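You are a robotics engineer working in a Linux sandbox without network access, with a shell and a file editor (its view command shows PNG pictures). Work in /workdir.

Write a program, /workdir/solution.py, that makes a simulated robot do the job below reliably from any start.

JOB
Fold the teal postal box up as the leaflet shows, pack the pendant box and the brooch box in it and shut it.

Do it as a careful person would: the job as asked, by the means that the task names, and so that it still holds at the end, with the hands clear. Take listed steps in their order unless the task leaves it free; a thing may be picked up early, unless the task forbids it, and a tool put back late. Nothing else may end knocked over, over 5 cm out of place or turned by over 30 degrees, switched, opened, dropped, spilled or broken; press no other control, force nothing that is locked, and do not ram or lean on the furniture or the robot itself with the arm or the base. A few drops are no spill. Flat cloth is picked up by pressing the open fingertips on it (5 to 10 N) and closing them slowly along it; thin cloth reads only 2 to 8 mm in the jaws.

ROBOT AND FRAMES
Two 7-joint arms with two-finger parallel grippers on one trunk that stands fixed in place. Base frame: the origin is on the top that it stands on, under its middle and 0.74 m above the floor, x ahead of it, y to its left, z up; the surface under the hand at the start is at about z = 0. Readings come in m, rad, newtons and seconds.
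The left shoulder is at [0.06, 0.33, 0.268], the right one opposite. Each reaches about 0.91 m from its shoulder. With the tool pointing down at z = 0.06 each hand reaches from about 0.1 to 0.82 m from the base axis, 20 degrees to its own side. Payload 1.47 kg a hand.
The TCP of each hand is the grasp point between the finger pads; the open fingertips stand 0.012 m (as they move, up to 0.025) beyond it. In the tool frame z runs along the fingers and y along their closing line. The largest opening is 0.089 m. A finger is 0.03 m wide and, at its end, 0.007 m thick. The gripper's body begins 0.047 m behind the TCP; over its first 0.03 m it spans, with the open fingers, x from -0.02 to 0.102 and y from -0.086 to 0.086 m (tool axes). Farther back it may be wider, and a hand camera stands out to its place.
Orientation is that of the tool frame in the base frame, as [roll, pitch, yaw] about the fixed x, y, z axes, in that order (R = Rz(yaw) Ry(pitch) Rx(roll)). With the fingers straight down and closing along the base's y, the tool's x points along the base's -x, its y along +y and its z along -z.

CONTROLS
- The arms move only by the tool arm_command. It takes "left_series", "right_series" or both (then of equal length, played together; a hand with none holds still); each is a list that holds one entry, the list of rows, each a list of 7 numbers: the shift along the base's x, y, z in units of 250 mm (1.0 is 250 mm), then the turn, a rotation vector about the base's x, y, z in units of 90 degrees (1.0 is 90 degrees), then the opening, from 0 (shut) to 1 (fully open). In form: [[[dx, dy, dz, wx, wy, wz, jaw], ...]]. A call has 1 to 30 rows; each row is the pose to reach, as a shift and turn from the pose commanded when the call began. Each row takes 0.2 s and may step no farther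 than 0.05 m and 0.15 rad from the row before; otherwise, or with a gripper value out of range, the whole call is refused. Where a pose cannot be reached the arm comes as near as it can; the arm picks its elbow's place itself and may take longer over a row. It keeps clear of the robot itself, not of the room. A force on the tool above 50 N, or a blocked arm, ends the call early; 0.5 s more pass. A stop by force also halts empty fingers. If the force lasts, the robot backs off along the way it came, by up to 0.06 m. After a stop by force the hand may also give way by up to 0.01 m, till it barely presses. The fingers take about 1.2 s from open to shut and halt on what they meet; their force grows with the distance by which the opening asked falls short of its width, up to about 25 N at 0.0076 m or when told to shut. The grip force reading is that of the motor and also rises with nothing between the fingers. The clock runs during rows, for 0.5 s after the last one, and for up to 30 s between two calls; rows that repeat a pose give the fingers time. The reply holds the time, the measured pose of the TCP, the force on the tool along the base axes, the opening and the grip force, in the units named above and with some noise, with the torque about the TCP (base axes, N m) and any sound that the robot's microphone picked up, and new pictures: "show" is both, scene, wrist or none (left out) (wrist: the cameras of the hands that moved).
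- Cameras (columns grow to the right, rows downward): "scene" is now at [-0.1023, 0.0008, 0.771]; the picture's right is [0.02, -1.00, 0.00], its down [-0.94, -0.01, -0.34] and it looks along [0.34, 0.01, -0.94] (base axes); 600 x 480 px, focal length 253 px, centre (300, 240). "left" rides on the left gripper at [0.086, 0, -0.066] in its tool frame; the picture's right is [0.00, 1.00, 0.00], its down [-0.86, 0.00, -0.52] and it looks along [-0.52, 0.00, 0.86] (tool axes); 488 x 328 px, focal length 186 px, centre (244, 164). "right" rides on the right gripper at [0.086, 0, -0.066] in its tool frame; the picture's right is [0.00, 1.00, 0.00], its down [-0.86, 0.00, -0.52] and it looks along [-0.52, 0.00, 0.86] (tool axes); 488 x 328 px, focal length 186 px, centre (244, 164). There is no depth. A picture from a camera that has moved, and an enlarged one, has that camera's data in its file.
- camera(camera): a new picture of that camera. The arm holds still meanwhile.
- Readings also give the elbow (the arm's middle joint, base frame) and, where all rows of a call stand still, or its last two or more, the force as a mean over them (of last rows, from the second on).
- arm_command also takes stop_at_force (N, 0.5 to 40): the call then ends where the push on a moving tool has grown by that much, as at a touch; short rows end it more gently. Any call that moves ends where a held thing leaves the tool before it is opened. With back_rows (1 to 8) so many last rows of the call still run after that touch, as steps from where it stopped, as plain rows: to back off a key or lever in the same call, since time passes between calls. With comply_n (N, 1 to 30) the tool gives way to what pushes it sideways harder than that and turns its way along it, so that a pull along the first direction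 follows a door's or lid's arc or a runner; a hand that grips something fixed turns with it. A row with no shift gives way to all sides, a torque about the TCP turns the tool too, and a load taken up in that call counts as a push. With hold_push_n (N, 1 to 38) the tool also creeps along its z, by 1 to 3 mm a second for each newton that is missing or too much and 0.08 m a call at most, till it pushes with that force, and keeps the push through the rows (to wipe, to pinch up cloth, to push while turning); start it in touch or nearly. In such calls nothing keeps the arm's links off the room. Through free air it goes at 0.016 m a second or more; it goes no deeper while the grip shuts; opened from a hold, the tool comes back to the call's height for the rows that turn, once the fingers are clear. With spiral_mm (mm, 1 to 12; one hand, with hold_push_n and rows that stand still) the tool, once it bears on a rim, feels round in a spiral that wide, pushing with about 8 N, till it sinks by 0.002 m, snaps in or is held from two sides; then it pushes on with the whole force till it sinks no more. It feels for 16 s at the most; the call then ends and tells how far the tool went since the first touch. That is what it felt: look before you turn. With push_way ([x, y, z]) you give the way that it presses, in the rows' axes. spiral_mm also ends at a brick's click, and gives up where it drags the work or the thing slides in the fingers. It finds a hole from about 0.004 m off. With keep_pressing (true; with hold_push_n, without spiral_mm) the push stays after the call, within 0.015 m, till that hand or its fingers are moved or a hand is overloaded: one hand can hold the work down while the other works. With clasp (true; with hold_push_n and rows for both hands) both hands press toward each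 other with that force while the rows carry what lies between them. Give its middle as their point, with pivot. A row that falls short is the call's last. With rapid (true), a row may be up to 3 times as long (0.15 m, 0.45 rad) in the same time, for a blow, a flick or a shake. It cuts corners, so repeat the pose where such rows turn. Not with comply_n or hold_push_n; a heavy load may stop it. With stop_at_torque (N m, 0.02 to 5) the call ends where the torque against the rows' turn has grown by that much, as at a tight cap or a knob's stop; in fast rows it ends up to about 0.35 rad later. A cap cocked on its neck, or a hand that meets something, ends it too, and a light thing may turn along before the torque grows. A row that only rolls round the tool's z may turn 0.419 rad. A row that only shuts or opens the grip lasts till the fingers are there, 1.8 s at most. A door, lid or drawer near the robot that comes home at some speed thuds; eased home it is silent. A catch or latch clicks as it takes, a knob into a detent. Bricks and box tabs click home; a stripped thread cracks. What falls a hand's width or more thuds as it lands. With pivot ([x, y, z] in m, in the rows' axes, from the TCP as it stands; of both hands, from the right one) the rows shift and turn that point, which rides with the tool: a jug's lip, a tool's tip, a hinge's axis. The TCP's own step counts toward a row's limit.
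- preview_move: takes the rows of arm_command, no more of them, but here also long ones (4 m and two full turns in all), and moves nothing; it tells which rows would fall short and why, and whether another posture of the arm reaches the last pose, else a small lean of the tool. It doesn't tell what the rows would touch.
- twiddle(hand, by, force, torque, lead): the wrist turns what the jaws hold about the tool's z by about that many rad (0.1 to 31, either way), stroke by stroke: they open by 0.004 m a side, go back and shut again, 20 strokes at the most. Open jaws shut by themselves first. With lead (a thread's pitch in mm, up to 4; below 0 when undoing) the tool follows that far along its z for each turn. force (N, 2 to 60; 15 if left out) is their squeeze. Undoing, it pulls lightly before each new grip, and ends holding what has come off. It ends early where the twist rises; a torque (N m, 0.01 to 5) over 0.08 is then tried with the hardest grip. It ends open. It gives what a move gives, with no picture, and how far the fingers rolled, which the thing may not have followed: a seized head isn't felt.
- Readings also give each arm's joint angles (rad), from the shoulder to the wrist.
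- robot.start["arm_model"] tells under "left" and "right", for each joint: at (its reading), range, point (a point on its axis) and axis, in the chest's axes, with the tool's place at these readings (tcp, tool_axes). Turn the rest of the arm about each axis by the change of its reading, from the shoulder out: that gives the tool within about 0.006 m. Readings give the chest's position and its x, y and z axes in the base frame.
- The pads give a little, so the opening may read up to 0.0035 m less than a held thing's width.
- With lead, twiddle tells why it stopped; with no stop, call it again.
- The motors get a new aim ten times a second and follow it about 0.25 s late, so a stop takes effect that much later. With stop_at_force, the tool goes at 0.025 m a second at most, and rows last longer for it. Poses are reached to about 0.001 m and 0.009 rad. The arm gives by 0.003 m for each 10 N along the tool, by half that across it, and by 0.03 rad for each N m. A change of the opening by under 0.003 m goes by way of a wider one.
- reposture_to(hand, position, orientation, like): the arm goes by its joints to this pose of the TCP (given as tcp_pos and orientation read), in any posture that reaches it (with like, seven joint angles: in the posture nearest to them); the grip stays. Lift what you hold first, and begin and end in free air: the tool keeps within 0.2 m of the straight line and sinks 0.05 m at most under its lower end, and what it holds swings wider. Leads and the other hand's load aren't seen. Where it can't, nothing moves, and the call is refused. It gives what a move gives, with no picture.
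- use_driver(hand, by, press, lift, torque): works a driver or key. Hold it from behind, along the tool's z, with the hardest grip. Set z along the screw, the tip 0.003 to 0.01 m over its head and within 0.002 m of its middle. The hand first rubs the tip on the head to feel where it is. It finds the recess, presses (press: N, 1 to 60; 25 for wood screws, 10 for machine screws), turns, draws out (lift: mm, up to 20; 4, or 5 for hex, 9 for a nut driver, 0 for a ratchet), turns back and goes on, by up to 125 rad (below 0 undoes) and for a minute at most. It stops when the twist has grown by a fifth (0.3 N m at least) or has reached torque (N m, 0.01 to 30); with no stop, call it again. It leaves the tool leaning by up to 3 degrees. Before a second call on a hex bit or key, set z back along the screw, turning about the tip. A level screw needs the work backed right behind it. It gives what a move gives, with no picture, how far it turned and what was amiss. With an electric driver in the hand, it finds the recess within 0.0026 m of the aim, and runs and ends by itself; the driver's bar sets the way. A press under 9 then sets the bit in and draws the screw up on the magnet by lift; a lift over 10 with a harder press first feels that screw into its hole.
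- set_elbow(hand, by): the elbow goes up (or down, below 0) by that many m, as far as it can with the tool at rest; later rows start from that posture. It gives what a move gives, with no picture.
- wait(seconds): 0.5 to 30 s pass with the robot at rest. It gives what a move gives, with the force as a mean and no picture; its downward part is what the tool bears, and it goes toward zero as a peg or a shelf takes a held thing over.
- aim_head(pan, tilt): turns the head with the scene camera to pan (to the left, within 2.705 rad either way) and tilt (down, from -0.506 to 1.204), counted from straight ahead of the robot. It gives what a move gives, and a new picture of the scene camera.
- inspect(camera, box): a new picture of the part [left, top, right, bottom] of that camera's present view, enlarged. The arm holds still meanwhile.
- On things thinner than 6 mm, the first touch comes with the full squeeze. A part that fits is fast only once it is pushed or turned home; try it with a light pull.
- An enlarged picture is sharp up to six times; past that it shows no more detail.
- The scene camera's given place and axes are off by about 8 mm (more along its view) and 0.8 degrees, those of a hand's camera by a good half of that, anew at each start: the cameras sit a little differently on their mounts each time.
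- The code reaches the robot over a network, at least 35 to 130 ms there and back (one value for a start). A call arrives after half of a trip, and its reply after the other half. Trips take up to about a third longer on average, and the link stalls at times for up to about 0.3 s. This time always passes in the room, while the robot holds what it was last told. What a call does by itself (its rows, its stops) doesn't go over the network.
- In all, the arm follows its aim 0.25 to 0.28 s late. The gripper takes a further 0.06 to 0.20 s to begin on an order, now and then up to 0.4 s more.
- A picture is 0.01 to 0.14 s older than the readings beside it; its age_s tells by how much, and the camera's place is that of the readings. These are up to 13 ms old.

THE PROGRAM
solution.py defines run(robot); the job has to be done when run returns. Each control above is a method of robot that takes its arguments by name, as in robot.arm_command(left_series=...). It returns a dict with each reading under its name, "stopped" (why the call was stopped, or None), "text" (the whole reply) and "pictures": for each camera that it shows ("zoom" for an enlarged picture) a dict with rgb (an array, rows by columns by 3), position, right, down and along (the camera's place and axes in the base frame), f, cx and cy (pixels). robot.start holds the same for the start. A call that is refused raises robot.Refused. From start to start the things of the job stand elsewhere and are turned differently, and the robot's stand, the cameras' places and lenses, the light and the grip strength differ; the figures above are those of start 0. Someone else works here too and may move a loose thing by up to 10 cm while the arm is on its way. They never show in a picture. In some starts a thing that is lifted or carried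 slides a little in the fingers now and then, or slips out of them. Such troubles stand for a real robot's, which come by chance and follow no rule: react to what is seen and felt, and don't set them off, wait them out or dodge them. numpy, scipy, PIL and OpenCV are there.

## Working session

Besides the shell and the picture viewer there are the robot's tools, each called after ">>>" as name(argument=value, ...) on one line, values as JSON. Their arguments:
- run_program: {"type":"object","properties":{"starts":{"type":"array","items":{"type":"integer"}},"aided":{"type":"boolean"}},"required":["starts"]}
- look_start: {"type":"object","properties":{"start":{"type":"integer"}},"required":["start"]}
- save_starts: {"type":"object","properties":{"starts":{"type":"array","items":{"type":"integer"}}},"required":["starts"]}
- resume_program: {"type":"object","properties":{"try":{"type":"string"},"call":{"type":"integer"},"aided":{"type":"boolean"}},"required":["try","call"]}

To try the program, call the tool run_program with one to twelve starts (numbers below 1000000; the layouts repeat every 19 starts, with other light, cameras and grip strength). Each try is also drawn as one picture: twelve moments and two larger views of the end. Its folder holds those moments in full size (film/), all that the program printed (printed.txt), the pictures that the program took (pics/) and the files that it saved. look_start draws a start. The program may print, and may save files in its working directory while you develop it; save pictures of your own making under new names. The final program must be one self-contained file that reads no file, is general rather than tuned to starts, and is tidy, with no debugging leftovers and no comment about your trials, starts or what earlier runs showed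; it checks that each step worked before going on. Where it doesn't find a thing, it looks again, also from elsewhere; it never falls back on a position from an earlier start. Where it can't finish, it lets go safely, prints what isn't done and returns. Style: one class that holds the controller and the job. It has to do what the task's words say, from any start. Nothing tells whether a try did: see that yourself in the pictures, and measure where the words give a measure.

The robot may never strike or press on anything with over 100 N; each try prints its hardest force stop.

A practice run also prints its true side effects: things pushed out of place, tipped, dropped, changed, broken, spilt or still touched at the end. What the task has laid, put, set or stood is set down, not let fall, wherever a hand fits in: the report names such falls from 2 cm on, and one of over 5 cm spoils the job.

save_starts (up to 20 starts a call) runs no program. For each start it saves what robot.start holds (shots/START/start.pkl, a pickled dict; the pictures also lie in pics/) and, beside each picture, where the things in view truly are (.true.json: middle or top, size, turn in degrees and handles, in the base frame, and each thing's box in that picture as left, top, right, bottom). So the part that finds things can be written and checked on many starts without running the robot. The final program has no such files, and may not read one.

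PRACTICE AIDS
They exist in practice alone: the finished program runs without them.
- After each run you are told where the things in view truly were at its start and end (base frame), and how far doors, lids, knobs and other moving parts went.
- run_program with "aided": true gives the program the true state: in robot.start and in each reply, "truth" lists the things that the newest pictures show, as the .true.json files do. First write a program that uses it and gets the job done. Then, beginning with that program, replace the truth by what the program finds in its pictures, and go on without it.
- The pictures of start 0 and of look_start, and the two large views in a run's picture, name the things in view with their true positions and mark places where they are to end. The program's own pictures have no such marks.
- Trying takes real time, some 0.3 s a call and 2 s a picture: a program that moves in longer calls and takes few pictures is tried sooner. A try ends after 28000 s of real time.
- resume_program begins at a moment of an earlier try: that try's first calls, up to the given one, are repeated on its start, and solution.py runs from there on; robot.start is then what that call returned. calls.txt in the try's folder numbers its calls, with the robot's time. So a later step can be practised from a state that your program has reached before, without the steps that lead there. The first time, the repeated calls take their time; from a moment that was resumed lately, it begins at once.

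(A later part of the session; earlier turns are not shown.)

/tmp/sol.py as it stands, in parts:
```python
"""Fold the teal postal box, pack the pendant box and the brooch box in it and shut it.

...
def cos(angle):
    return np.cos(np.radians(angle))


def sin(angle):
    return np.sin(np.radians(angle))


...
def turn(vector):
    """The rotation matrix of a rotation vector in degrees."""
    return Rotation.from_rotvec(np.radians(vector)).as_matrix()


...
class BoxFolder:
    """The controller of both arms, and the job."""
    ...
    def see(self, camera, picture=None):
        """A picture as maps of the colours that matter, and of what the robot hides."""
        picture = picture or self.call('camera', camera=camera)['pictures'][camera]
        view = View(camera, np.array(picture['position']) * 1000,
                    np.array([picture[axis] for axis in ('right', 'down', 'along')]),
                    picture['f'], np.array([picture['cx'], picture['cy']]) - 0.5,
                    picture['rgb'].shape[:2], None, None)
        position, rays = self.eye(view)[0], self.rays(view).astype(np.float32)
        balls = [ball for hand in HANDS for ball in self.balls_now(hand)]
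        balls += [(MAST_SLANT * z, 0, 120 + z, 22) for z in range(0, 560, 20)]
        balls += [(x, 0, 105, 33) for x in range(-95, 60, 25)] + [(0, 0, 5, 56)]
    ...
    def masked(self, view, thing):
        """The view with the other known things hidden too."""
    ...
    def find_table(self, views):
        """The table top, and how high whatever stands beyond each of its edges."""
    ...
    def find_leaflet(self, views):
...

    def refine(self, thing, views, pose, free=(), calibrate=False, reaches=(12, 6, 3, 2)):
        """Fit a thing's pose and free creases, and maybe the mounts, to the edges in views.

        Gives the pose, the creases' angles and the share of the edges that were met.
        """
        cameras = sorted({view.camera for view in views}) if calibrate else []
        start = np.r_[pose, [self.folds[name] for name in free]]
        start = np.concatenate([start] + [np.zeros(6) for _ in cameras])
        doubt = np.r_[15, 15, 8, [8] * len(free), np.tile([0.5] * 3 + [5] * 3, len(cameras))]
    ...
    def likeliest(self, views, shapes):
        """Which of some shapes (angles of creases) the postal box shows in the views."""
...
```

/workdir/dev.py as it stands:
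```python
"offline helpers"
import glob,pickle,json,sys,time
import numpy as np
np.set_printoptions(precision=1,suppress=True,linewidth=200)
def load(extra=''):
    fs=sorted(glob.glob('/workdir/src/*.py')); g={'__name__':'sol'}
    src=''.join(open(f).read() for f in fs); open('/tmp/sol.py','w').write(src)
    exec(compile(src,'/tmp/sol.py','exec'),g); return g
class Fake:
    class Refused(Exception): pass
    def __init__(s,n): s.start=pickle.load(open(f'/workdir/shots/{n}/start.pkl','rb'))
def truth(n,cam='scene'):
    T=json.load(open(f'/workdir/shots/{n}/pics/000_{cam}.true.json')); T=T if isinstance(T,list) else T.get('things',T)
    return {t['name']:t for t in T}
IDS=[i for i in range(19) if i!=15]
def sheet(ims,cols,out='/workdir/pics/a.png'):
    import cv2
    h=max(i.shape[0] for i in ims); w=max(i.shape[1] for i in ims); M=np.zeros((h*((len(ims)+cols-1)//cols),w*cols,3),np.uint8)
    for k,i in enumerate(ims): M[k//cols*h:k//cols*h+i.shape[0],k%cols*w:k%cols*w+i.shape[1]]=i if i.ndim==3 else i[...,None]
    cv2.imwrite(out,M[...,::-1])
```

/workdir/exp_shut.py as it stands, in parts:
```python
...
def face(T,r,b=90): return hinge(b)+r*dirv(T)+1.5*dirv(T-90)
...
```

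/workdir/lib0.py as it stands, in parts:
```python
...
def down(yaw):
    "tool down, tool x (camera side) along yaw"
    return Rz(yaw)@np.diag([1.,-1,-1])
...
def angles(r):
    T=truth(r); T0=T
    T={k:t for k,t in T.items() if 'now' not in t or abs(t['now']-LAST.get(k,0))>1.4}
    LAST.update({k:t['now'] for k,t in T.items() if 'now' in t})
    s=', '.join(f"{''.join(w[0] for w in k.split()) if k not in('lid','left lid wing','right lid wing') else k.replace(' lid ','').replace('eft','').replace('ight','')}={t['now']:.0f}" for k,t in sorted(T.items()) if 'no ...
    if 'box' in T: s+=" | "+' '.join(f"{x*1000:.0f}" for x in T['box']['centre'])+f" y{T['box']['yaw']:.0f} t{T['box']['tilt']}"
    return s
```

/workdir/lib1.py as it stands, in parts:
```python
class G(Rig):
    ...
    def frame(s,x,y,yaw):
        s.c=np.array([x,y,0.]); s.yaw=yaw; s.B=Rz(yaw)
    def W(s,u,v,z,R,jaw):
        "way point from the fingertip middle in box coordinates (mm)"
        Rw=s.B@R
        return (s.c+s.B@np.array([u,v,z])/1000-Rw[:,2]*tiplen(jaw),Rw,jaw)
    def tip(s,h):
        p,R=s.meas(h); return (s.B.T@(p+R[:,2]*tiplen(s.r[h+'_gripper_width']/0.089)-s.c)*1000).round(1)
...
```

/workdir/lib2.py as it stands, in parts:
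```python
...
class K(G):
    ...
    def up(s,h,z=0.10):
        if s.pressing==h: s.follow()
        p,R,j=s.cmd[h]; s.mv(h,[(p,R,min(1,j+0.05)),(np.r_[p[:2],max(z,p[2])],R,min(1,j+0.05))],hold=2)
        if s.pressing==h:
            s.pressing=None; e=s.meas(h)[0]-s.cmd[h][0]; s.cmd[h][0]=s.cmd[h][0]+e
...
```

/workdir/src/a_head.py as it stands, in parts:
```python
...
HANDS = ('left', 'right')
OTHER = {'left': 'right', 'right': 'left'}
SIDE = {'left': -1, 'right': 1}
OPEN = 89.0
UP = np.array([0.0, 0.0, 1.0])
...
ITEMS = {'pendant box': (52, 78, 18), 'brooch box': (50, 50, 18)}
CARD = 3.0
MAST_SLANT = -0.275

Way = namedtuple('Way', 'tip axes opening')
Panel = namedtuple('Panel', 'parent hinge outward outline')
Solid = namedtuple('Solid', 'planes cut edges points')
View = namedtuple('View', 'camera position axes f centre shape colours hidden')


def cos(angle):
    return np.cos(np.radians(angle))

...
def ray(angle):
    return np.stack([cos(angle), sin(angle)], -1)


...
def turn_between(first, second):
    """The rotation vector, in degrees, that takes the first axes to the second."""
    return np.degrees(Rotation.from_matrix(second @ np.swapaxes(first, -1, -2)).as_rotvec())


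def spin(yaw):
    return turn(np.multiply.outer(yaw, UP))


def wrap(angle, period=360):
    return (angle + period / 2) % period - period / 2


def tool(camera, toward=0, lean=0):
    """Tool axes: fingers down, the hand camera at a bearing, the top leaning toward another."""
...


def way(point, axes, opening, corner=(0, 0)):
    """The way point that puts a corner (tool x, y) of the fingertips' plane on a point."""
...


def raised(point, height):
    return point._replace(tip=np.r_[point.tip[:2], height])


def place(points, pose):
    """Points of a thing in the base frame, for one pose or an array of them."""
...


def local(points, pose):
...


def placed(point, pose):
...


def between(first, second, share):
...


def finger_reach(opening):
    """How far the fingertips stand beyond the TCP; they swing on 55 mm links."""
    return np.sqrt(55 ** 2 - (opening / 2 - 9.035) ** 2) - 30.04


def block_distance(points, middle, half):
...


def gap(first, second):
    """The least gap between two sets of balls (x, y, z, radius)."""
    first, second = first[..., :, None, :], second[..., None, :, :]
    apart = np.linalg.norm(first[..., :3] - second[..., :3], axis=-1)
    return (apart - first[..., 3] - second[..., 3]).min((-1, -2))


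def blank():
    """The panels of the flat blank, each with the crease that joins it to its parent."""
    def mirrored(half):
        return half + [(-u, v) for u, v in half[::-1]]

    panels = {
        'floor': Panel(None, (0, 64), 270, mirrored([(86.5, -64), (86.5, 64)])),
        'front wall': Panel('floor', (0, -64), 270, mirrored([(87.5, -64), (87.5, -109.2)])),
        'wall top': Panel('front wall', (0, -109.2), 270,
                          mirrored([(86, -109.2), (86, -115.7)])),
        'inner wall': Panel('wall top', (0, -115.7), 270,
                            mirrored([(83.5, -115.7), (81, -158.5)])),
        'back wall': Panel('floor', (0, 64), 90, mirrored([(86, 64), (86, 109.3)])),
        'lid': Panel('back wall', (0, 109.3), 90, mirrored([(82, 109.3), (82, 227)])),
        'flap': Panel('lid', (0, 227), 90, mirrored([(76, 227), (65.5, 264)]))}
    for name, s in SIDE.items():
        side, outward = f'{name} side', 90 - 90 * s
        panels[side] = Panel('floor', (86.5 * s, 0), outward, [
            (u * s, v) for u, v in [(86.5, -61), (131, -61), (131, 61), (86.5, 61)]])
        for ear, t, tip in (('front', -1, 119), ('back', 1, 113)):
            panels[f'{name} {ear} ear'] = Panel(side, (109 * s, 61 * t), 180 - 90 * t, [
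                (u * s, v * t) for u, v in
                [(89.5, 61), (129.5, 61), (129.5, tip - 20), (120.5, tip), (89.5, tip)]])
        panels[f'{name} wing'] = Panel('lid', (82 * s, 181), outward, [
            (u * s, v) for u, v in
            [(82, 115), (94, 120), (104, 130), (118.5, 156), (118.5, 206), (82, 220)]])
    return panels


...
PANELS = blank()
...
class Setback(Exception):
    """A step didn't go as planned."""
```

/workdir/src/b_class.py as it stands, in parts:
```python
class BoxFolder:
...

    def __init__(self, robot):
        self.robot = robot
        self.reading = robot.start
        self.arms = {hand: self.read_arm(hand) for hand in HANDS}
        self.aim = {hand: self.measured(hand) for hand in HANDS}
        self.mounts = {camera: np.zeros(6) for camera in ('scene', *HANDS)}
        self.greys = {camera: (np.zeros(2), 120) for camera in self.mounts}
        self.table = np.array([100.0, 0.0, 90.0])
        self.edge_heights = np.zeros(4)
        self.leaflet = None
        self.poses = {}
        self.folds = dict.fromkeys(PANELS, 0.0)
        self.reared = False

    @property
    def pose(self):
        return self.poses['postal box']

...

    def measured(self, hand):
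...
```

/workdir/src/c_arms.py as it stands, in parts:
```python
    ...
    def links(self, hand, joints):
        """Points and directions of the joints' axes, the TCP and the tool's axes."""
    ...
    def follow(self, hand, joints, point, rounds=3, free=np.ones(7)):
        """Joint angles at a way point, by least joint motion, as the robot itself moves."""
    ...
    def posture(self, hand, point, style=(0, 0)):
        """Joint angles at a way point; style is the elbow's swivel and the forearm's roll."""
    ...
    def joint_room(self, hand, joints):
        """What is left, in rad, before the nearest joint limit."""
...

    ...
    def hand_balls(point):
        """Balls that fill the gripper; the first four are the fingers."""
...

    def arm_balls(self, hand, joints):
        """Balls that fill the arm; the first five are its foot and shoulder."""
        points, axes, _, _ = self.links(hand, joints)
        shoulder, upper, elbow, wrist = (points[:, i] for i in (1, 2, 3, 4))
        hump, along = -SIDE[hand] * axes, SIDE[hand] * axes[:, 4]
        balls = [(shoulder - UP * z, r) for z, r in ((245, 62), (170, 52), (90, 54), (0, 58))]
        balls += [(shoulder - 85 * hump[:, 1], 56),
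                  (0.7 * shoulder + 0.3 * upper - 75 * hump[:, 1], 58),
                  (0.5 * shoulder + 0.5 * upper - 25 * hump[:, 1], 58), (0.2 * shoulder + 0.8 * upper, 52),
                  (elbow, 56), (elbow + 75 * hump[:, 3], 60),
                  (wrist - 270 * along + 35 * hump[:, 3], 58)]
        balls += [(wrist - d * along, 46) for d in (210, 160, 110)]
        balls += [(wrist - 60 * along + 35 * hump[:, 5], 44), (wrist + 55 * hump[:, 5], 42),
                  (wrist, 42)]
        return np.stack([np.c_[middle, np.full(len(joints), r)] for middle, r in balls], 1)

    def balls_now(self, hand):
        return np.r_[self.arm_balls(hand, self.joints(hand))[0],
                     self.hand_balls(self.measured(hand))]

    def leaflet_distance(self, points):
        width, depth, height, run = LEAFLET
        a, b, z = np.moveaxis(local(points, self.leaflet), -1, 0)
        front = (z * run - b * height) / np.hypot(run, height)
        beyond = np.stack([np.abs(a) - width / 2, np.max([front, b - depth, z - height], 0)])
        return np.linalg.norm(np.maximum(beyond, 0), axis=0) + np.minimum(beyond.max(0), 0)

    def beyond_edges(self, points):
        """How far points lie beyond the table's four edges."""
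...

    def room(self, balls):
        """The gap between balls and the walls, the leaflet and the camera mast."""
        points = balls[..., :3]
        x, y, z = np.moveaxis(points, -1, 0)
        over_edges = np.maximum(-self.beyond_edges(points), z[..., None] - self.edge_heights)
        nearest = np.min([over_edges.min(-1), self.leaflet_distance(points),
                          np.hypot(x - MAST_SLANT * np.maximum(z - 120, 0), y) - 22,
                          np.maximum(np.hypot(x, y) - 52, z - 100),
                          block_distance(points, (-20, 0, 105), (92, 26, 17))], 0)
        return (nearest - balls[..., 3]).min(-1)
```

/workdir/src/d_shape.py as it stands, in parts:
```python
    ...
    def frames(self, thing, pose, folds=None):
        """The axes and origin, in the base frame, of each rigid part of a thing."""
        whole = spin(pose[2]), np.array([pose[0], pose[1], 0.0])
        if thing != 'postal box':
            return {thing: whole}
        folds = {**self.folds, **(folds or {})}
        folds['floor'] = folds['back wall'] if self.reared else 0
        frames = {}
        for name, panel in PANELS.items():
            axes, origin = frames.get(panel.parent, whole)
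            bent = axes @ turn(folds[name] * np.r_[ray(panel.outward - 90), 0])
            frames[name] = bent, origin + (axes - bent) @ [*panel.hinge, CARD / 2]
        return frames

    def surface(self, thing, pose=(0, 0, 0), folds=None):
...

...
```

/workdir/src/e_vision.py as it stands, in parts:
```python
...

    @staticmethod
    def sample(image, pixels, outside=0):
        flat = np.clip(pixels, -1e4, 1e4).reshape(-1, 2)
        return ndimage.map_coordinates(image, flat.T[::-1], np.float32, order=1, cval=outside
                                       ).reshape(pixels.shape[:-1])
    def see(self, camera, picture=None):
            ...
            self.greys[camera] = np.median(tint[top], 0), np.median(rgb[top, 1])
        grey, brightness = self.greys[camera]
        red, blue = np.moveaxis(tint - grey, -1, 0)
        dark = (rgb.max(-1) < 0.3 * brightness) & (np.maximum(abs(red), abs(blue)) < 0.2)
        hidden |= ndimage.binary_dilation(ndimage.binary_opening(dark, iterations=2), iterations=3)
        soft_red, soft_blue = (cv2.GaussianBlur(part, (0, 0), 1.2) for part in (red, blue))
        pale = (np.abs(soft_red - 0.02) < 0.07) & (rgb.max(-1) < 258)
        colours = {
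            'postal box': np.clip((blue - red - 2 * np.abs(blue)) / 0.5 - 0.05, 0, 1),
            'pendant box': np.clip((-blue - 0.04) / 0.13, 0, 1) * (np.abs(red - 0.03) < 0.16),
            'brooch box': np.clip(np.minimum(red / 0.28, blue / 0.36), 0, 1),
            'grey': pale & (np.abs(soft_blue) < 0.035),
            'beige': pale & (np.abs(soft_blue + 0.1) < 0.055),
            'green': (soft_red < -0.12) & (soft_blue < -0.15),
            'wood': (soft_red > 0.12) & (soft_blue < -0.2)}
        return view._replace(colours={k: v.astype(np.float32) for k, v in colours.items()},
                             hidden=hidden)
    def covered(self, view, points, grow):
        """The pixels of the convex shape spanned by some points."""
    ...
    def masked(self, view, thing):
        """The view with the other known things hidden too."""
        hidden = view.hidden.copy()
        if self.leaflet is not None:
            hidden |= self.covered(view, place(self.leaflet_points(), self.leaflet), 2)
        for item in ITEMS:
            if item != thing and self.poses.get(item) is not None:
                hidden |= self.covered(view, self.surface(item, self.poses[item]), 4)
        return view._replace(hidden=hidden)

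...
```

```bash
cd /workdir
python - <<'E'
p='src/a_head.py'; s=open(p).read()
s=s.replace("""MAST_SLANT = -0.275
""","""MAST_SLANT = -0.275
BOX = 'postal box'
STYLES = ((0, 0), (0.7, 0), (-0.7, 0))
""")
s=s.replace("""View = namedtuple('View', 'camera position axes f centre shape colours hidden')
""","""View = namedtuple('View', 'camera position axes f centre shape colours hidden')
Option = namedtuple('Option', 'hold path act')
Task = namedtuple('Task', 'name options shapes done')
Plan = namedtuple('Plan', 'option hand postures balls')
""")
s=s.replace('''def raised(point, height):
    return point._replace(tip=np.r_[point.tip[:2], height])
''','''def touching(point, normal, axes, opening):
    """The way point at which the fingertips touch a face at a point."""
    corners = np.array([(x, y * (opening / 2 + 6.5)) for x in (-15, 15) for y in (-1, 1)])
    heights = corners @ (normal @ axes[:, :2])
    weights = np.exp((heights.min() - heights) / 0.3)
    return way(point, axes, opening, weights @ corners / weights.sum())


def raised(point, height):
    return point._replace(tip=point.tip * [1, 1, 0] + height * UP)


def lifted(point, height):
    return point._replace(tip=point.tip + np.multiply.outer(height, UP))
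''')
s=s.replace('''def finger_reach(opening):''','''def spaced(path, step, swing):
    """A path with way points put in, so that none is over a step or a swing from the last."""
    points = [path[0]]
    for first, second in zip(path, path[1:]):
        count = int(max(np.linalg.norm(second.tip - first.tip) / step,
                        np.linalg.norm(turn_between(first.axes, second.axes)) / swing) - 1e-6) + 1
        points += [between(first, second, (i + 1) / count) for i in range(count)]
    return points


def pose_change(first, second):
    return np.concatenate([(second - first)[..., :2], wrap(second - first)[..., 2:]], -1)


def pose_distance(first, second):
    return np.linalg.norm(pose_change(first, second) * [1, 1, 3], axis=-1)


def finger_reach(opening):''')
old=s[s.index("    first, second = first[..., :, None, :]"):s.index("def blank")]
new='''    first, second = np.float32(first), np.swapaxes(np.float32(second), -1, -2)
    squares = ((first[..., :3] ** 2).sum(-1, keepdims=True) - 2 * first[..., :3] @ second[..., :3, :]
               + (second[..., :3, :] ** 2).sum(-2, keepdims=True))
    return ((np.sqrt(np.abs(squares)) - second[..., 3:, :]).min(-1) - first[..., 3]).min(-1)


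def as_balls(points):
    return np.concatenate([points, np.zeros_like(points[..., :1])], -1)


'''
s=s.replace(old,new); open(p,'w').write(s)

p='src/b_class.py'; s=open(p).read()
s=s.replace("""        self.poses = {}
        self.folds = dict.fromkeys(PANELS, 0.0)
        self.reared = False
""","""        self.poses = dict.fromkeys([BOX, *ITEMS])
        self.folds = dict.fromkeys([*PANELS, 'reared'], 0.0)
        self.stops = {hand: self.free_postures(hand) for hand in HANDS}
""").replace("self.poses['postal box']","self.poses[BOX]")
s+='''    def tip(self, hand):
        return local(self.measured(hand).tip, self.pose)

    def force(self, hand):
        return self.reading[f'{hand}_force'] @ spin(self.pose[2])

'''
open(p,'w').write(s)
p='src/d_shape.py'; s=open(p).read()
s=s.replace("folds['back wall'] if self.reared else 0","folds['back wall'] * folds['reared']").replace("'postal box'","BOX"); open(p,'w').write(s)
p='src/e_vision.py'; s=open(p).read(); s=s.replace("'postal box'","BOX").replace("self.poses.get(item)","self.poses[item]")
s=s.replace("""            known = ~view.hidden & ~self.covered(view, self.surface(BOX, self.pose), 1)
            evidence.append((view, image * known))
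""","""            if self.pose is not None:
                image *= ~self.covered(view, self.surface(BOX, self.pose), 1)
            evidence.append((view, image * ~view.hidden))
""")
open(p,'w').write(s)

p='src/c_arms.py'; s=open(p).read()
old=s[s.index("    def balls_now"):s.index("    def leaflet_distance")]
new='''    def balls(self, hand, joints, opening):
        """Balls that fill an arm and its gripper, for each set of joint angles."""
        points, axes, tcp, now = self.links(hand, joints)
        point = Way(tcp + now[..., 2] * finger_reach(opening), now, opening)
        return np.concatenate([self.arm_balls(hand, points, axes), self.hand_balls(point)], 1)

    def balls_now(self, hand):
        return self.balls(hand, self.joints(hand), self.measured(hand).opening)[0]

'''
s=s.replace(old,new)
s=s.replace('''    def arm_balls(self, hand, joints):
        """Balls that fill the arm; the first five are its foot and shoulder."""
        points, axes, _, _ = self.links(hand, joints)
''','''    @staticmethod
    def arm_balls(hand, points, axes):
        """Seventeen balls that fill the arm; the first five are its foot and shoulder."""
''').replace("np.full(len(joints), r)","np.full(len(points), r)")
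old=s[s.index("    def room(self"):]
new='''    def room(self, balls, ignore=()):
        """The gap between balls and the walls, the leaflet, the mast and the small boxes."""
        points = balls[..., :3]
        x, y, z = np.moveaxis(points, -1, 0)
        over_edges = np.maximum(-self.beyond_edges(points), z[..., None] - self.edge_heights)
        mast = np.min([np.hypot(x - MAST_SLANT * np.maximum(z - 120, 0), y) - 22,
                       np.maximum(np.hypot(x, y) - 52, z - 100),
                       block_distance(points, (-20, 0, 105), (92, 26, 17))], 0)
        flat = z + balls[..., 3] < CARD + 1  # flat card slides under the mast's foot
        distances = [over_edges.min(-1), np.where(flat, np.inf, mast)]
        if self.leaflet is not None:
            distances.append(self.leaflet_distance(points))
        distances += [block_distance(local(points, self.poses[item]), 0, np.divide(size, (2, 2, 1)))
                      for item, size in ITEMS.items()
                      if item not in ignore and self.poses[item] is not None]
        return (np.min(distances, 0) - balls[..., 3]).min(-1)

    def foot(self, hand):
        return np.array([(*self.arms[hand]['points'][0, :2], z, r)
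                         for z, r in ((5, 68), (60, 54), (120, 52), (180, 54), (268, 58))])

    def clearance(self, hand, balls, ignore=()):
        """The gap between an arm and all that stands still, but for the postal box."""
        wrist_down, above_fingers = balls[..., 14:, :], balls[..., 21:, :]
        return np.min([self.room(balls[..., 4:, :], ignore), gap(wrist_down, balls[..., :7, :]),
                       gap(balls[..., 7:, :], self.foot(OTHER[hand])),
                       (above_fingers[..., 2] - above_fingers[..., 3]).min(-1) + 15], 0)

    def box_room(self, points, poses):
        """The gap between points of the postal box and all else, the table's rim included."""
        balls = as_balls(place(points, poses))
        lying = np.where(points[:, 2] < 8, -self.beyond_edges(balls[..., :3]).max(-1), np.inf)
        feet = np.r_[self.foot('left'), self.foot('right')]
        packed = [item for item in ITEMS if self.packed(item)]
        return np.min([self.room(balls, packed), gap(balls, feet), lying.min(-1)], 0)

    def packed(self, item):
        if self.poses[item] is None or self.folds['inner wall'] < 60:
            return False
        return (np.abs(local(self.surface(item, self.poses[item]), self.pose)[:, :2])
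                < (78, 58)).all()

'''
s=s.replace(old,new); open(p,'w').write(s)
E
cat > src/f_motion.py <<'E'
    # Motion

    def call(self, control, **arguments):
        try:
            reply = getattr(self.robot, control)(**arguments)
        except self.robot.Refused as refusal:
            raise Setback(f'{control} was refused: {refusal}') from refusal
        if 'left_tcp_pos' in reply:
            self.reading = reply
        return reply

    def move(self, hand, path, step=40, swing=7, rest=0, holding=False, **options):
        """Take a hand through way points in the base frame, by steps of a fifth of a second."""
        rows = spaced([self.aim[hand], *path], step, swing)[1:]
        rows += rows[-1:] * rest
        restarts = 0
        while rows:
            start = self.aim[hand]
            tcp = start.tip - start.axes[:, 2] * finger_reach(start.opening)
            opening, series = start.opening, []
            for row in rows[:30]:
                # The gripper makes small changes by way of a wide opening, so they are left out.
                left = abs(rows[-1].opening - row.opening)
                if abs(row.opening - opening) >= 3.6 and not 0.01 < left < 3.6:
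                    opening = row.opening
                shift = row.tip - row.axes[:, 2] * finger_reach(opening) - tcp
                series.append([*shift / 250, *turn_between(start.axes, row.axes) / 90,
                               np.clip(opening / OPEN, 0, 1)])
            reply = self.call('arm_command', **{f'{hand}_series': [np.array(series).tolist()]},
                              **options)
            if not reply['stopped']:
                self.aim[hand] = rows[len(series) - 1]._replace(opening=opening)
                rows = rows[len(series):]
                continue
            done = max(int((re.findall(r'row (\d+)', reply['stopped']) or [1])[0]) - 1, 0)
            self.call('wait', seconds=0.6)
            self.aim = {each: self.measured(each) for each in HANDS}
            restarts += 1
            if holding or restarts > 3 or 'held thing' not in reply['stopped']:
                raise Setback(f'the {hand} hand was stopped: {reply["stopped"]}')
            rows = spaced([self.aim[hand], rows[done]], 10, swing)[1:] + rows[done + 1:]

    def go(self, hand, path, *pace, **options):
        """Take a hand through way points in the box frame."""
        self.move(hand, [placed(point, self.pose) for point in path], *pace, **options)

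    def set_jaws(self, hand, opening, rest=1):
        self.move(hand, [self.aim[hand]._replace(opening=opening)], rest=rest)

    def rise(self, hand, height):
        """Loosen the fingers and lift the hand straight up."""
        self.set_jaws(hand, min(max(self.aim[hand].opening, self.measured(hand).opening) + 8, OPEN))
        self.move(hand, [raised(self.aim[hand], max(height, self.aim[hand].tip[2]))], 25, rest=1)

    def free_postures(self, hand):
        """Postures in the air, to pass through or to wait in; the first ones are for resting."""
        grid = np.array(list(itertools.product(
            (0, -120, 120), (270, 360, 460), (330, 430, 220), (-10, 15, -35, 40, -60, 70, -85, 100))))
        camera, far, height, bearing = grid.T
        bearing = -SIDE[hand] * bearing
        tips = np.c_[self.arms[hand]['points'][0, :2] + far[:, None] * ray(bearing), height]
        joints, found = self.posture(hand, Way(tips, spin(bearing + camera) @ tool(0), OPEN))
        return joints[found & (self.joint_room(hand, joints) > 0.15)]

    def airspace(self, hand, joints, other):
        """The clearance of postures on the way, with the other arm's balls where they are."""
        balls = self.balls(hand, joints, self.aim[hand].opening)
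        gaps = [self.clearance(hand, balls), gap(balls[:, 4:], other[4:]),
                (balls[:, 17:, 2] - balls[:, 17:, 3]).min(1) - 25]
        if self.pose is not None:
            gaps.append(gap(balls[:, 14:], as_balls(self.surface(BOX, self.pose)[::2])))
        return np.min(gaps, 0)

    def route(self, hand, goal, other):
        """Postures that lead a hand to a goal, each straight from the last; None if none do."""
        ends = np.array([self.joints(hand)[0], goal])
        _, _, tcp, axes = self.links(hand, ends)
        above = [self.follow(hand, ends, Way(tcp + height * UP, axes, OPEN), 8)[0]
                 for height in (70, 150, 240)]
        stops = np.concatenate([ends, *above, self.stops[hand]])
        room = self.airspace(hand, stops, other)
        if room[1] < 0:
            return None
        limits = np.minimum(room - 3, 20)
        usable = np.flatnonzero((room > 22) & (self.joint_room(hand, stops) > 0.1)
                                | (np.arange(len(stops)) < 8))
        lengths = np.linalg.norm((stops[:, None] - stops) * [3, 3, 2, 2, 1, 1, 0.6], axis=-1)

        def clear(first, second):
            first, second = np.broadcast_arrays(first, second)
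            shares = np.linspace(0, 1, int(lengths[first, second].max() * 4) + 3)
            joints = np.linspace(stops[first], stops[second], len(shares), axis=1)
            room = self.airspace(hand, joints.reshape(-1, 7), other).reshape(len(first), -1)
            floor = np.minimum(np.minimum(limits[first], limits[second]), 20)
            return (room > np.maximum(floor, limits[:2].min())[:, None]).all(1)

        for pool in (usable[:2], usable[:8], usable):
            pairs = np.array(list(itertools.product(pool[clear(0, pool)], pool[clear(pool, 1)])))
            first, second = pairs.T
            pairs = pairs[np.argsort(lengths[0, first] + lengths[first, second]
                                     + lengths[second, 1], kind='stable')][:400]
            for some in np.array_split(pairs, len(pairs) // 25 + 1):
                good = some[clear(*some.T)]
                if len(good):
                    return stops[[i for i in dict.fromkeys(good[0]) if i > 1] + [1]]
        return None

    def swing_through(self, hand, postures):
        """Go by the joints, in hops short enough to keep to the planned way."""
        for goal in postures:
            start = self.joints(hand)[0]
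            count = int(np.abs((goal - start) * [1, 1, 1, 1, 0.7, 0.7, 0.5]).max() / 0.8) + 1
            for joints in np.linspace(start, goal, count + 1)[1:]:
                _, _, (tcp,), (axes,) = self.links(hand, joints[None])
                reply = self.call('reposture_to', hand=hand, position=(tcp / 1000).tolist(),
                                  orientation=Rotation.from_matrix(axes).as_euler('xyz').tolist(),
                                  like=joints.tolist())
                if reply['stopped']:
                    self.aim = {each: self.measured(each) for each in HANDS}
                    raise Setback(f'the {hand} arm was stopped: {reply["stopped"]}')
                opening = self.aim[hand].opening
                self.aim[hand] = Way(tcp + axes[:, 2] * finger_reach(opening), axes, opening)

    def waiting_postures(self, hand, busy):
        """Postures, the nearest first, in which an arm keeps clear of the other's balls."""
        stops = np.r_[self.joints(hand), self.stops[hand]]
        busy = busy[..., 4:, :].reshape(-1, 4)
        room = np.minimum(self.airspace(hand, stops, busy[:5]),
                          gap(self.balls(hand, stops, OPEN)[:, 4:], busy))
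        order = np.argsort(np.abs(stops - stops[0]).sum(1) + np.maximum(40 - room, 0))
        return stops[order[room[order] > 5]]

    def rest(self, hands=HANDS):
        """Draw the arms back, out of each other's way and of the scene camera's."""
        for hand in (*hands, *hands):
            other = self.balls_now(OTHER[hand])
            for goal in self.stops[hand][self.airspace(hand, self.stops[hand], other) > 35][:2]:
                if np.abs(goal - self.joints(hand)).max() < 0.1:
                    break
                postures = self.route(hand, goal, other)
                if postures is not None:
                    self.swing_through(hand, postures)
                    break

    def approach(self, goals, busy=None):
        """Bring the hands to postures; one without a goal makes way for the other's balls."""
        goals = dict(goals)
        for attempt in range(3):
            for hand in HANDS:
                if busy is not None and OTHER[hand] == next(iter(goals)):
                    waiting = self.waiting_postures(hand, busy)
                    if not len(waiting):
                        raise Setback(f'the {hand} arm cannot make way')
                    goals[hand] = waiting[min(attempt // 2 * 4, len(waiting) - 1)]
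            for first, second in (HANDS, HANDS[::-1]):
                early = self.route(first, goals[first], self.balls_now(second))
                there = self.balls(first, goals[first][None], self.aim[first].opening)[0]
                late = None if early is None else self.route(second, goals[second], there)
                if late is not None:
                    self.swing_through(first, early)
                    self.swing_through(second, late)
                    return
            self.rest()
        raise Setback('the arms find no way past each other')

E
cat > src/g_plan.py <<'E'
    # Planning

    def track(self, hand, points, style, ignore=()):
        """Follow way points, for many cases at once: first postures, balls and clearances."""
        first, reached = self.posture(hand, points[0], style)
        alive, joints = np.flatnonzero(reached), first[reached]
        balls = np.zeros((len(first), len(points), 37, 4), np.float32)
        room = np.full((len(first), len(points)), -np.inf)
        for i, point in enumerate(points):
            if not len(alive):
                break
            joints, found = self.follow(hand, joints, Way(point.tip[alive], point.axes[alive],
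                                                          point.opening))
            balls[alive, i] = self.balls(hand, joints, point.opening)
            room[alive, i] = np.minimum(self.clearance(hand, balls[alive, i], ignore),
                                        200 * (self.joint_room(hand, joints) - 0.06) * found)
            joints, alive = (part[room[alive, i] > 0] for part in (joints, alive))
        return first, balls, room

    def rate(self, task, poses, enough, hands=HANDS):
        """For each pose of the box, the clearance of the best way to do a task, and its plan."""
        sweep = np.stack([self.surface(BOX, folds=shape) for shape in task.shapes])
        sweep = sweep[:, np.ptp(sweep, axis=0).max(1) > 1].reshape(-1, 3)
        limit = np.minimum(self.box_room(sweep[::len(sweep) // 150 + 1], poses), enough) \
            if len(sweep) else np.full(len(poses), enough)
        packed = [item for item in ITEMS if self.packed(item)]
        best, plans, tracks = np.zeros(len(poses)), [None] * len(poses), {}

        def tracked(hand, path, style):
            key = hand, id(path), style
            if key not in tracks:
                points = [placed(point, poses) for point in spaced(path, 130, 30)]
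                first, balls, room = self.track(hand, points, style, packed)
                low = [self.beyond_edges(point.tip).max(-1) for point, planned
                       in zip(points, spaced(path, 130, 30)) if planned.tip[2] < 4]
                tracks[key] = first, balls, np.min([room.min(1), *np.negative(low)], 0)
            return tracks[key]

        styles = [(work, hold) for work in STYLES for hold in STYLES if STYLES[0] in (work, hold)]
        for (style, hold_style), option, hand in itertools.product(styles, task.options, hands):
            if (best + 3 > limit).all() or not option.hold and hold_style != STYLES[0]:
                continue
            first, balls, room = tracked(hand, option.path, style)
            room, postures = np.minimum(room, limit), {hand: first}
            if option.hold and (room > best + 3).any():
                postures[OTHER[hand]], held, held_room = tracked(OTHER[hand], option.hold, hold_style)
                room = np.minimum(room, held_room)
                mine = np.flatnonzero(room > best + 3)
                one, two = balls[mine][:, :, None], held[mine][:, None]
                apart = np.minimum(gap(one[..., 4:17, :], two[..., 4:, :]),
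                                   gap(one[..., 17:, :], two[..., 4:17, :]))
                room[mine] = np.minimum(room[mine], apart.min((1, 2)))
            for i in np.flatnonzero(room > best + 3):
                best[i] = room[i]
                plans[i] = Plan(option, hand, {k: v[i] for k, v in postures.items()}, balls[i])
        return best, plans

    def carry_grips(self):
        """Ways to take hold of the box: by a side that stands, or else by pressing on it."""
        walls = [s for name, s in SIDE.items() if self.folds[f'{name} side'] > 60]
        if walls:
            return [way((87 * s, 0, 22), tool(camera), 36) for s in walls for camera in (90, 270)]
        return [way((0, v, CARD), tool(camera), 70) for v in (20, 140) for camera in (0, 90, 180, 270)]

    def carry_map(self):
        """Poses that the box may take, with a graph of the carries and new grips between them."""
        counts, steps = np.array([41, 41, 36]), np.array([25, 25, 10])
        cells = np.stack(np.indices(counts), -1).reshape(-1, 3)
        poses = self.pose + (cells - counts // 2) * steps
        points = self.surface(BOX)
        floor = min(12, self.box_room(points[::3], self.pose) - 2)
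        keep = np.arange(len(poses))
        for few in (points[:1], points[::25], points[::3]):
            room = self.box_room(few, poses[keep])
            keep, room = keep[room > floor], room[room > floor]
        poses, count = poses[keep], len(keep)
        torus = cKDTree(cells[keep], boxsize=[99, 99, counts[2]])
        first, second = torus.query_pairs(1.8, output_type='ndarray').T
        crowding = 1 + np.maximum(25 - room, 0) / 4
        lengths = pose_distance(poses[first], poses[second]) * (crowding[first] + crowding[second]) / 2
        grips = list(itertools.product(HANDS, self.carry_grips()))
        packed = [item for item in ITEMS if self.packed(item)]
        edges = []
        for layer, (hand, grip) in enumerate(grips, 1):
            joints, _, room = self.track(hand, [placed(point, poses) for point in
                                                (raised(grip, self.hover()), grip)], STYLES[0], packed)
            good = room.min(1) > 10
            linked = good[first] & good[second] & (np.abs(joints[first] - joints[second]).max(1) < 1)
            edges.append((first[linked] + layer * count, second[linked] + layer * count,
                          lengths[linked]))
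            good = np.flatnonzero(good)
            edges.append((good, good + layer * count, np.full(len(good), 120)))
        first, second, lengths = map(np.concatenate, zip(*edges))
        size = count * (len(grips) + 1)
        return poses, grips, sparse.csr_matrix((lengths, (first, second)), (size, size))

    def best_place(self, stages, poses, costs):
        """Which pose serves the most of the tasks to come, and the cheapest of those."""
        pool = np.flatnonzero(np.isfinite(costs))
        pool = pool[np.argsort(costs[pool])]
        pool = pool[np.unique((np.linspace(0, 1, 500) ** 2 * (len(pool) - 1)).astype(int))]
        shape, chosen, flat = dict(self.folds), None, len(self.carry_grips()) > 4
        for stage in stages:
            tasks = [task for task in (build(shape) for build in stage) if not task.done]
            if not tasks:
                continue
            rooms = np.array([self.rate(task, poses[pool], 18)[0] for task in tasks])
            served = (rooms >= (15 if chosen is not None else min(15, max(rooms.max(), 8)))).sum(0)
            if not served.any():
                break
            pool = pool[served >= (1 if flat else served.max())]
            chosen = pool[0]
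            if flat or served.max() < len(tasks):
                break
            for task in tasks:
                shape.update(task.shapes[-1])
        if chosen is None:
            raise Setback('there is no place where the next step can be done')
        return chosen

E
```

```text
(no output)
```

```bash
cd /workdir; grep -a -E "sync|curl|lock|bite" runs/027_start18/printed.txt | cut -c1-260 | head -12; echo; grep -a -E "sync|curl|lock" runs/023_start18/printed.txt | cut -c1-260 | head; echo; cut -c1-200 runs/054_start18/printed.txt | head -20; grep -a -E "bite|holder" runs/039_start18/printed.txt runs/035_start18/printed.txt | cut -c1-220 | head -14
```

```text
[1] sync lbe=70, lfe=72, ls=79, rbe=70, rfe=71, rs=79 | 292 -21 2 y102 t0
   bite edge 1.4 f 7.9 z 6.1
   curl [-1.2 -3.9  0.8]
[15] sync fw=26, rs=77, wt=43 | 292 -23 1 y102 t0
lock w 0.0089
[25] sync fw=89, iw=98, lfe=90, ls=89, rfe=90, rs=89, wt=81 | 291 -25 2 y102 t0
[35] sync  | 303 -82 2 y0 t0
   bite edge -0.9 f 11.2 z 4.7
[49] sync rwing=78 | 301 -83 2 y0 t0
   bite edge -3.5 f 8.5 z 3.3
[66] sync lwing=78 | 307 -81 2 y0 t0
[70] sync  | 307 -81 2 y0 t0

[1] sync  | 290 -21 2 y102 t0
[53] sync lbe=70, lfe=72, ls=78, rbe=69, rfe=72, rs=79 | 293 -21 2 y102 t0
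    g.curl(h); g.sync(o); g.roll(h,0); g.up(o,0.06); g.lock(h,0); g.sync(o)
  File "solution.py", line 263, in curl

[1] sync bw=13, iw=98, lbe=87, lwing=91, ls=89, lf=47, rbe=86, rwing=90, rs=89, wt=81 | 305 -84 2 y0 t0
[8] holder l:[ 49.2 231.7 120.3] F[-0.1  0.2 -0.7] w88 r:[-22.4 -70.2  42.7] F[-4.6 -5.1 22.4] w51 
[12] 60 l:[ 48.9 101.  148.6] F[ 0.   0.7 -0.8] w88 bw=52, fw=91, lid=10 | 306 -84 2 y0 t0
[15] 110 l:[ 48.8   3.8 133.1] F[0.3 1.3 0.7] w89 bw=91, lbe=90, lid=17, rbe=90 | 306 -83 2 y0 t0
[18] 148 l:[ 48.5 -35.2  96.6] F[-1.1  1.1  1.7] w88 lid=55 | 306 -83 2 y0 t0
[21] flap72 l:[ 49.7 -24.3  88.6] F[-0.6 -0.5  1.9] w65 bw=89, lid=58, lf=72 | 306 -83 2 y0 t0
[24] flap97 l:[ 48.8 -21.6  78.8] F[-0.8 -3.2  1.6] w56 bw=84, lid=69, lf=87 | 307 -83 2 y0 t0
[27] in l:[ 49.4 -20.   63.2] F[-1.4 -0.7  4.6] w57 bw=85, lid=76, lf=100 | 307 -83 2 y0 t0
[30] down l:[ 49.2 -27.   54.3] F[-0.3 -0.4  0.7] w56 bw=87, lwing=89, lid=87, lf=91, rwing=89 | 307 -83 2 y0 t0
[33] pressed l:[ 49.3 -62.4  52.8] F[-0.2  0.5  0.9] w56 lid=94, lf=86 | 307 -82 2 y0 t0
[36] off l:[ 49.  -62.8 155.5] F[-0.4  0.2 -0.2] w56 r:[-20.7 -69.9  41.6] F[-2.9 -3.1 23. ] w52  | 307 -82 2 y0 t0
[41] end  bw=87, fw=89, iw=97, lbe=89, lwing=89, ls=89, lid=94, lf=86, rbe=89, rwing=89, rs=89, wt=82 | 307 -82 2 y0 t0
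[44] end  bw=87, fw=89, iw=97, lbe=89, lwing=89, ls=89, lid=94, lf=86, rbe=89, rwing=89, rs=89, wt=82 | 307 -82 2 y0 t0
[47] end  bw=87, fw=89, iw=97, lbe=89, lwing=89, ls=89, lid=94, lf=86, rbe=89, rwing=89, rs=89, wt=82 | 307 -82 2 y0 t0
runs/039_start18/printed.txt:   holder [-3.4  5.2 27.1] -> [-11.5   3.6  36.3]
runs/039_start18/printed.txt:   bite edge -0.8 f 8.0 z 3.8 now -1.0
runs/039_start18/printed.txt:   holder [-7.6 -8.6 30.3] -> [ 3.2 -3.4 33. ]
runs/039_start18/printed.txt:   bite edge 1.6 f 19.8 z 0.2 now 1.2
runs/039_start18/printed.txt:   holder [-4.8 -8.3 28.8] -> [-4.1 -7.5 34.5]
runs/039_start18/printed.txt:   bite edge 0.5 f 20.4 z 0.0 now 0.3
runs/039_start18/printed.txt:[60] holder l:[ -1.2 269.7  61.5] F[-0.2 -0.6  0.3] w25 r:[  3.8 -71.   45. ] F[-4.  -2.1 14.3] w61  | 306 -83 2 y0 t0
runs/035_start18/printed.txt:   holder [-6.1  8.1 28.4] -> [-3.3  6.5 33.8]
runs/035_start18/printed.txt:   bite edge 0.6 f 12.7 z -0.2 now 0.4
runs/035_start18/printed.txt:   holder [-7.8 -8.3 28.3] -> [ 2.6 -4.2 35.7]
runs/035_start18/printed.txt:   bite edge -0.8 f 16.1 z -0.4 now -2.5
```

```bash
cd /workdir; cat > src/h_tasks.py <<'E'
    # Holding and touching

    def hover(self, shape=None):
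        """A height at which the fingers clear the box."""
        return max(100, self.surface(BOX, folds=shape)[:, 2].max() + 35)

    def with_holds(self, works, shapes, spots, aways):
        """Options that pair each path with holds that keep clear of it and of the box."""
        points = np.concatenate([self.surface(BOX, folds=shapes[i]) for i in (0, -1)])
        standing, height = as_balls(points[points[:, 2] > 14]), self.hover(shapes[0])
        kinds = [(away + behind, away, lean, 44) for away in aways
                 for behind, lean in ((0, 24), (0, 12), (180, 18))]
        kinds += [(camera, 0, 0, 24) for camera in (0, 90, 180, 270)]
        holds = [[touching((*spot, CARD), UP, tool(*kind), opening) for spot in spots]
                 for *kind, opening in kinds]
        holds = [[[raised(hold, height), hold] for hold in kind
                  if gap(self.hand_balls(hold), standing) > -3
                  and (self.hand_balls(hold)[4:] @ [0, 0, 1, -1]).min() > 8] for kind in holds]
        options = []
        for path, act in works:
            busy = np.concatenate([self.hand_balls(point) for point in spaced(path, 40, 15)])
            for kind in holds:
                options += [Option(hold, path, act) for hold in kind
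                            if min(gap(self.hand_balls(point), busy) for point in hold) > 3][:1]
        return options

    def hold(self, hand, path, against=None, force=28):
        """Press the box down with one hand, braced against a push that is to come."""
        press = partial(self.move, hand, rest=4, keep_pressing=True, push_way=[0, 0, -1])
        self.go(hand, [path[0], lifted(path[-1], 8)])
        self.go(hand, [lifted(path[-1], 1)], 5)
        press([self.aim[hand]], hold_push_n=force)
        self.call('wait', seconds=0.8)
        pinned = self.measured(hand).tip
        if self.force(hand)[2] < 0.6 * force or abs(pinned[2] - path[-1].tip[2]) > 7:
            raise Setback(f'the {hand} hand does not hold the box down')
        if against is not None:
            brace = np.clip((self.force(hand) + 6 * against) * [1, 1, 0] / 1.3, -10, 10)
            press([self.aim[hand]._replace(tip=self.aim[hand].tip + spin(self.pose[2]) @ brace)],
                  2, hold_push_n=force + 6)
            self.call('wait', seconds=0.8)
            self.poses[BOX] = self.pose + (self.measured(hand).tip - pinned) * [1, 1, 0]

    def bite(self, hand, edge, out, camera, force):
        """Press the sides of the fingers against an edge on the table, so as to lift it.

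        Gives how far out the edge really is, and how far in and up the hand must aim from there.
        """
        def at(outside, height):
            return [touching(edge + outside * out + height * UP, out, tool(camera), 25)]

        self.go(hand, at(8, 60) + at(8, 8))
        self.go(hand, at(8, -0.5), 4, rest=2)
        idle, start = self.force(hand) @ out, self.tip(hand)
        if self.measured(hand).tip[2] > 1.8:
            raise Setback('the fingers came down on the card')
        for outside in (-3, -6, -9):
            self.go(hand, at(outside, -0.5), 3, rest=2)
            if self.force(hand) @ out - idle > 3:
                break
        else:
            raise Setback('no edge was felt')
        shift, depth, height = 8 + (self.tip(hand) - start) @ out, force / 2.2, -1.5
        for _ in range(5):
            self.go(hand, at(shift - depth, height), 2, rest=3)
            lack, support = force + idle - self.force(hand) @ out, self.force(hand)[2]
            above = (self.tip(hand) - start)[2]
            if abs(lack) < 2 and above < 0.6 and support < 5:
                break
            depth += np.clip(lack / 2, -3, 3)
            height += -above - 0.5 if above > 0.4 else np.clip((support - 2) / 4, 0, 3)
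        return shift, depth, height + 0.5

    def pinch(self, hand, width):
        self.set_jaws(hand, 0, rest=3)
        found = self.measured(hand).opening
        if not width - 5 < found < width + 3:
            raise Setback(f'the fingers closed to {found:.0f} mm, not to {width:.0f} mm')

    # Folding a panel up from the table

    @staticmethod
    def arc(hinge, outward, length, camera, angle, depth=0, lift=0):
        """Where the fingers push a panel: on its edge till it stands, then on its face."""
        out = np.r_[ray(outward), 0]
        axes = tool(camera, outward, np.interp(angle, (60, 130), (0, 10)))
        if angle <= 90:
            far = length * cos(angle) + 1.5 * sin(angle) - depth * np.interp(angle, (30, 70), (1, 0))
            high = (length * sin(angle) - np.interp(angle, (0, 40, 90), (0, 2, 12))
                    + lift * np.interp(angle, (40, 70), (1, 0)))
            return touching(hinge + far * out + high * UP, out, axes, 25)
        normal = out * sin(angle) - UP * cos(angle)
        return touching(hinge + (out * cos(angle) + UP * sin(angle)) * (length - 12)
                        + 1.5 * (normal + UP), normal, axes, 25)

    def fold_task(self, crease, outward, length, end, least, spots, shape, force=14, dwell=1,
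                  offsets=(0,), state=None):
        """Fold a crease so far that it keeps at least some angle when it has sprung back."""
        shapes = [shape] + [{**shape, **(state or {}), crease: angle}
                            for angle in (*range(0, min(end, 110), 12), 0.6 * (end - 15))]
        options, out = [], np.r_[ray(outward), 0]
        for offset in offsets:
            aside = offset * ray(outward + 90)
            hinge = np.r_[PANELS[crease].hinge + aside, 0]
            works = []
            for camera in (outward, outward + 180):
                arc = partial(self.arc, hinge, outward, length, camera)
                path = [arc(0, -8), arc(45), arc(min(end, 90)), arc(end), arc(0.5 * end - 20, -12)]
                works.append(([raised(path[0], self.hover(shape)), *path,
                               raised(path[-1], self.hover(shapes[-1]))],
                              partial(self.fold, crease, hinge, outward, length, camera, end,
                                      force, dwell)))
            options += self.with_holds(works, shapes, np.add(spots, aside), [outward + 180])
        return Task(f'fold the {crease}', options, shapes, shape[crease] >= least)

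    def fold(self, crease, hinge, outward, length, camera, end, force, dwell, hand, hold):
        out, start = np.r_[ray(outward), 0], self.folds[crease]
        self.hold(OTHER[hand], hold, out)
        shift = depth = lift = 0
        if start < 25:
            shift, depth, lift = self.bite(hand, hinge + length * cos(start) * out, out, camera,
                                           force if start < 8 else force / 2)
        arc = partial(self.arc, hinge + shift * out, outward, length, camera)
        if start >= 25:
            entry = lifted(arc(start, -12), -8)
            self.go(hand, [raised(entry, self.hover()), entry, lifted(arc(start), -8)], 20)
        angles = [angle for angle in (*range(5, 50, 5), *range(50, end, 10), end)
                  if angle > min(start + 3, end - 1)]
        self.go(hand, [arc(angle, depth, lift) for angle in angles if angle <= 90],
                5 if length < 60 else 10, rest=1)
        if end > 90:
            self.go(hand, [arc(angle) for angle in angles if angle > 90], 10, rest=1)
        self.call('wait', seconds=dwell)
        loose = 0.5 * end - 20
        self.go(hand, [arc(angle, 0, -5) for angle in np.arange(end - 12, loose, -12)]
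                + [arc(loose, -12)], 15)

    def side_task(self, name, shape):
        s = SIDE[name]
        return self.fold_task(f'{name} side', 90 - 90 * s, 44.5, 142, 72,
                              [(-u * s, 0) for u in (20, 35, 50, 62)], shape, dwell=8,
                              offsets=(0, 30, -30))

    def wing_task(self, name, shape):
        s = SIDE[name]
        return self.fold_task(f'{name} wing', 90 - 90 * s, 36.5, 172, 84,
                              [(-u * s, 178) for u in (20, 35, 50, 60)], shape)

    def flap_task(self, shape):
        """The flap is left springy, for its rubbing on the inner wall keeps the lid shut."""
        return self.fold_task('flap', 90, 37, 100, 38, [(0, v) for v in (165, 150, 135, 124)], shape)

    def back_wall_task(self, shape):
        """The back crease is the stiffest, so the body is reared up against the pinned wall."""
        task = self.fold_task('back wall', 270, 129.5, 78, 25, [], shape, force=9,
                              state={'reared': 1})
        hold = touching((0, 90, CARD), UP, tool(90, 90, 38), 20)
        hold = [raised(hold, 100), hold]
        hinge = np.array([0, 64, 0])
        for camera in (270, 90):
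            arc = partial(self.arc, hinge, 270, 129.5, camera)
            path = [raised(arc(0, -8), 100), arc(0, -8), arc(40), arc(78), arc(20, -12),
                    raised(arc(20, -12), 160)]
            task.options.append(Option(hold, path, partial(self.fold, 'back wall', hinge, 270, 129.5,
                                                           camera, 78, 9, 1)))
            break
        return task

    # The ears

    def ear_path(self, s, t, camera, angle, outside=0):
        """Where the shut fingers push an ear, low down, so as not to bend the side out."""
        axes = tool(camera)
        along = np.array([-s * sin(angle), t * cos(angle), 0])
        normal = np.array([s * cos(angle), t * sin(angle), 0])
        x, y = np.abs(normal @ axes[:, :2])
        thick = max(15 * x + 10.5 * y, 8 * x + 16.5 * y)
        return way([89 * s, 61 * t, 12] + 38 * along + (1.5 + outside + thick) * normal, axes, 8)

    def ear_task(self, name, which, least, shape):
        s, t, crease = SIDE[name], 1 if which == 'back' else -1, f'{name} {which} ear'
        end = 168 if which == 'back' else 142
        shapes = [shape] + [{**shape, crease: angle} for angle in (*range(0, 110, 12), 0.52 * end)]
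        start, works = max(shape[crease] - 25, 0), []
        for camera in 90 - 90 * s + np.array([0, 90, -90, 180]):
            at = partial(self.ear_path, s, t, camera)
            entry = at(start, 22 if start < 20 else 3)
            path = [raised(entry, 100), entry, at(90), at(end), at(55), raised(at(55), 100)]
            works.append((path, partial(self.ear, at, entry, start, end)))
        spots = [(-35 * s, 0), (-55 * s, 0), (-55 * s, -30 * t), (0, -30 * t), (-50 * s, 150)]
        options = self.with_holds(works, shapes, spots, [90 + 90 * s, 180 + 90 * t])
        return Task(f'fold the {crease}', options, shapes, shape[crease] >= least)

    def ear(self, at, entry, start, end, hand, hold):
        self.hold(OTHER[hand], hold)
        self.go(hand, [raised(entry, 100), entry], 30)
        self.go(hand, [at(angle) for angle in (*np.arange(start, end, 15), end)], 12, rest=3)
        self.go(hand, [at(angle) for angle in (*range(end - 20, 60, -20), 55)], 25)

    # The front wall

    @staticmethod
    def front_edge(wall, top):
        """The lower corner of the inner wall's free edge, with its two creases bent."""
        far, high = (45.2 * ray(wall) + 6.5 * ray(wall + top / 2) + 43 * ray(wall + top)
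                     + 1.5 * ray(wall + top - 90))
        return np.array([0, -64 - far, 1.5 + high])

    def curl_task(self, shape):
        """Lift the front off the table and curl it, far enough for the fingers to take it."""
        shapes = [shape] + [{**shape, 'front wall': wall, 'wall top': top}
                            for wall in (0, 13, 40, 26) for top in (0, 20, 65, 43)]
        out, works = np.array([0, -1, 0]), []
        for camera in (270, 90):
            over = [touching((0, v, z), out, tool(camera, 270, 20), 25) for v, z in
                    ((-85, 66), (-50, 68), (-36, 62), (-50, 72), (-90, 72), (-150, 70))]
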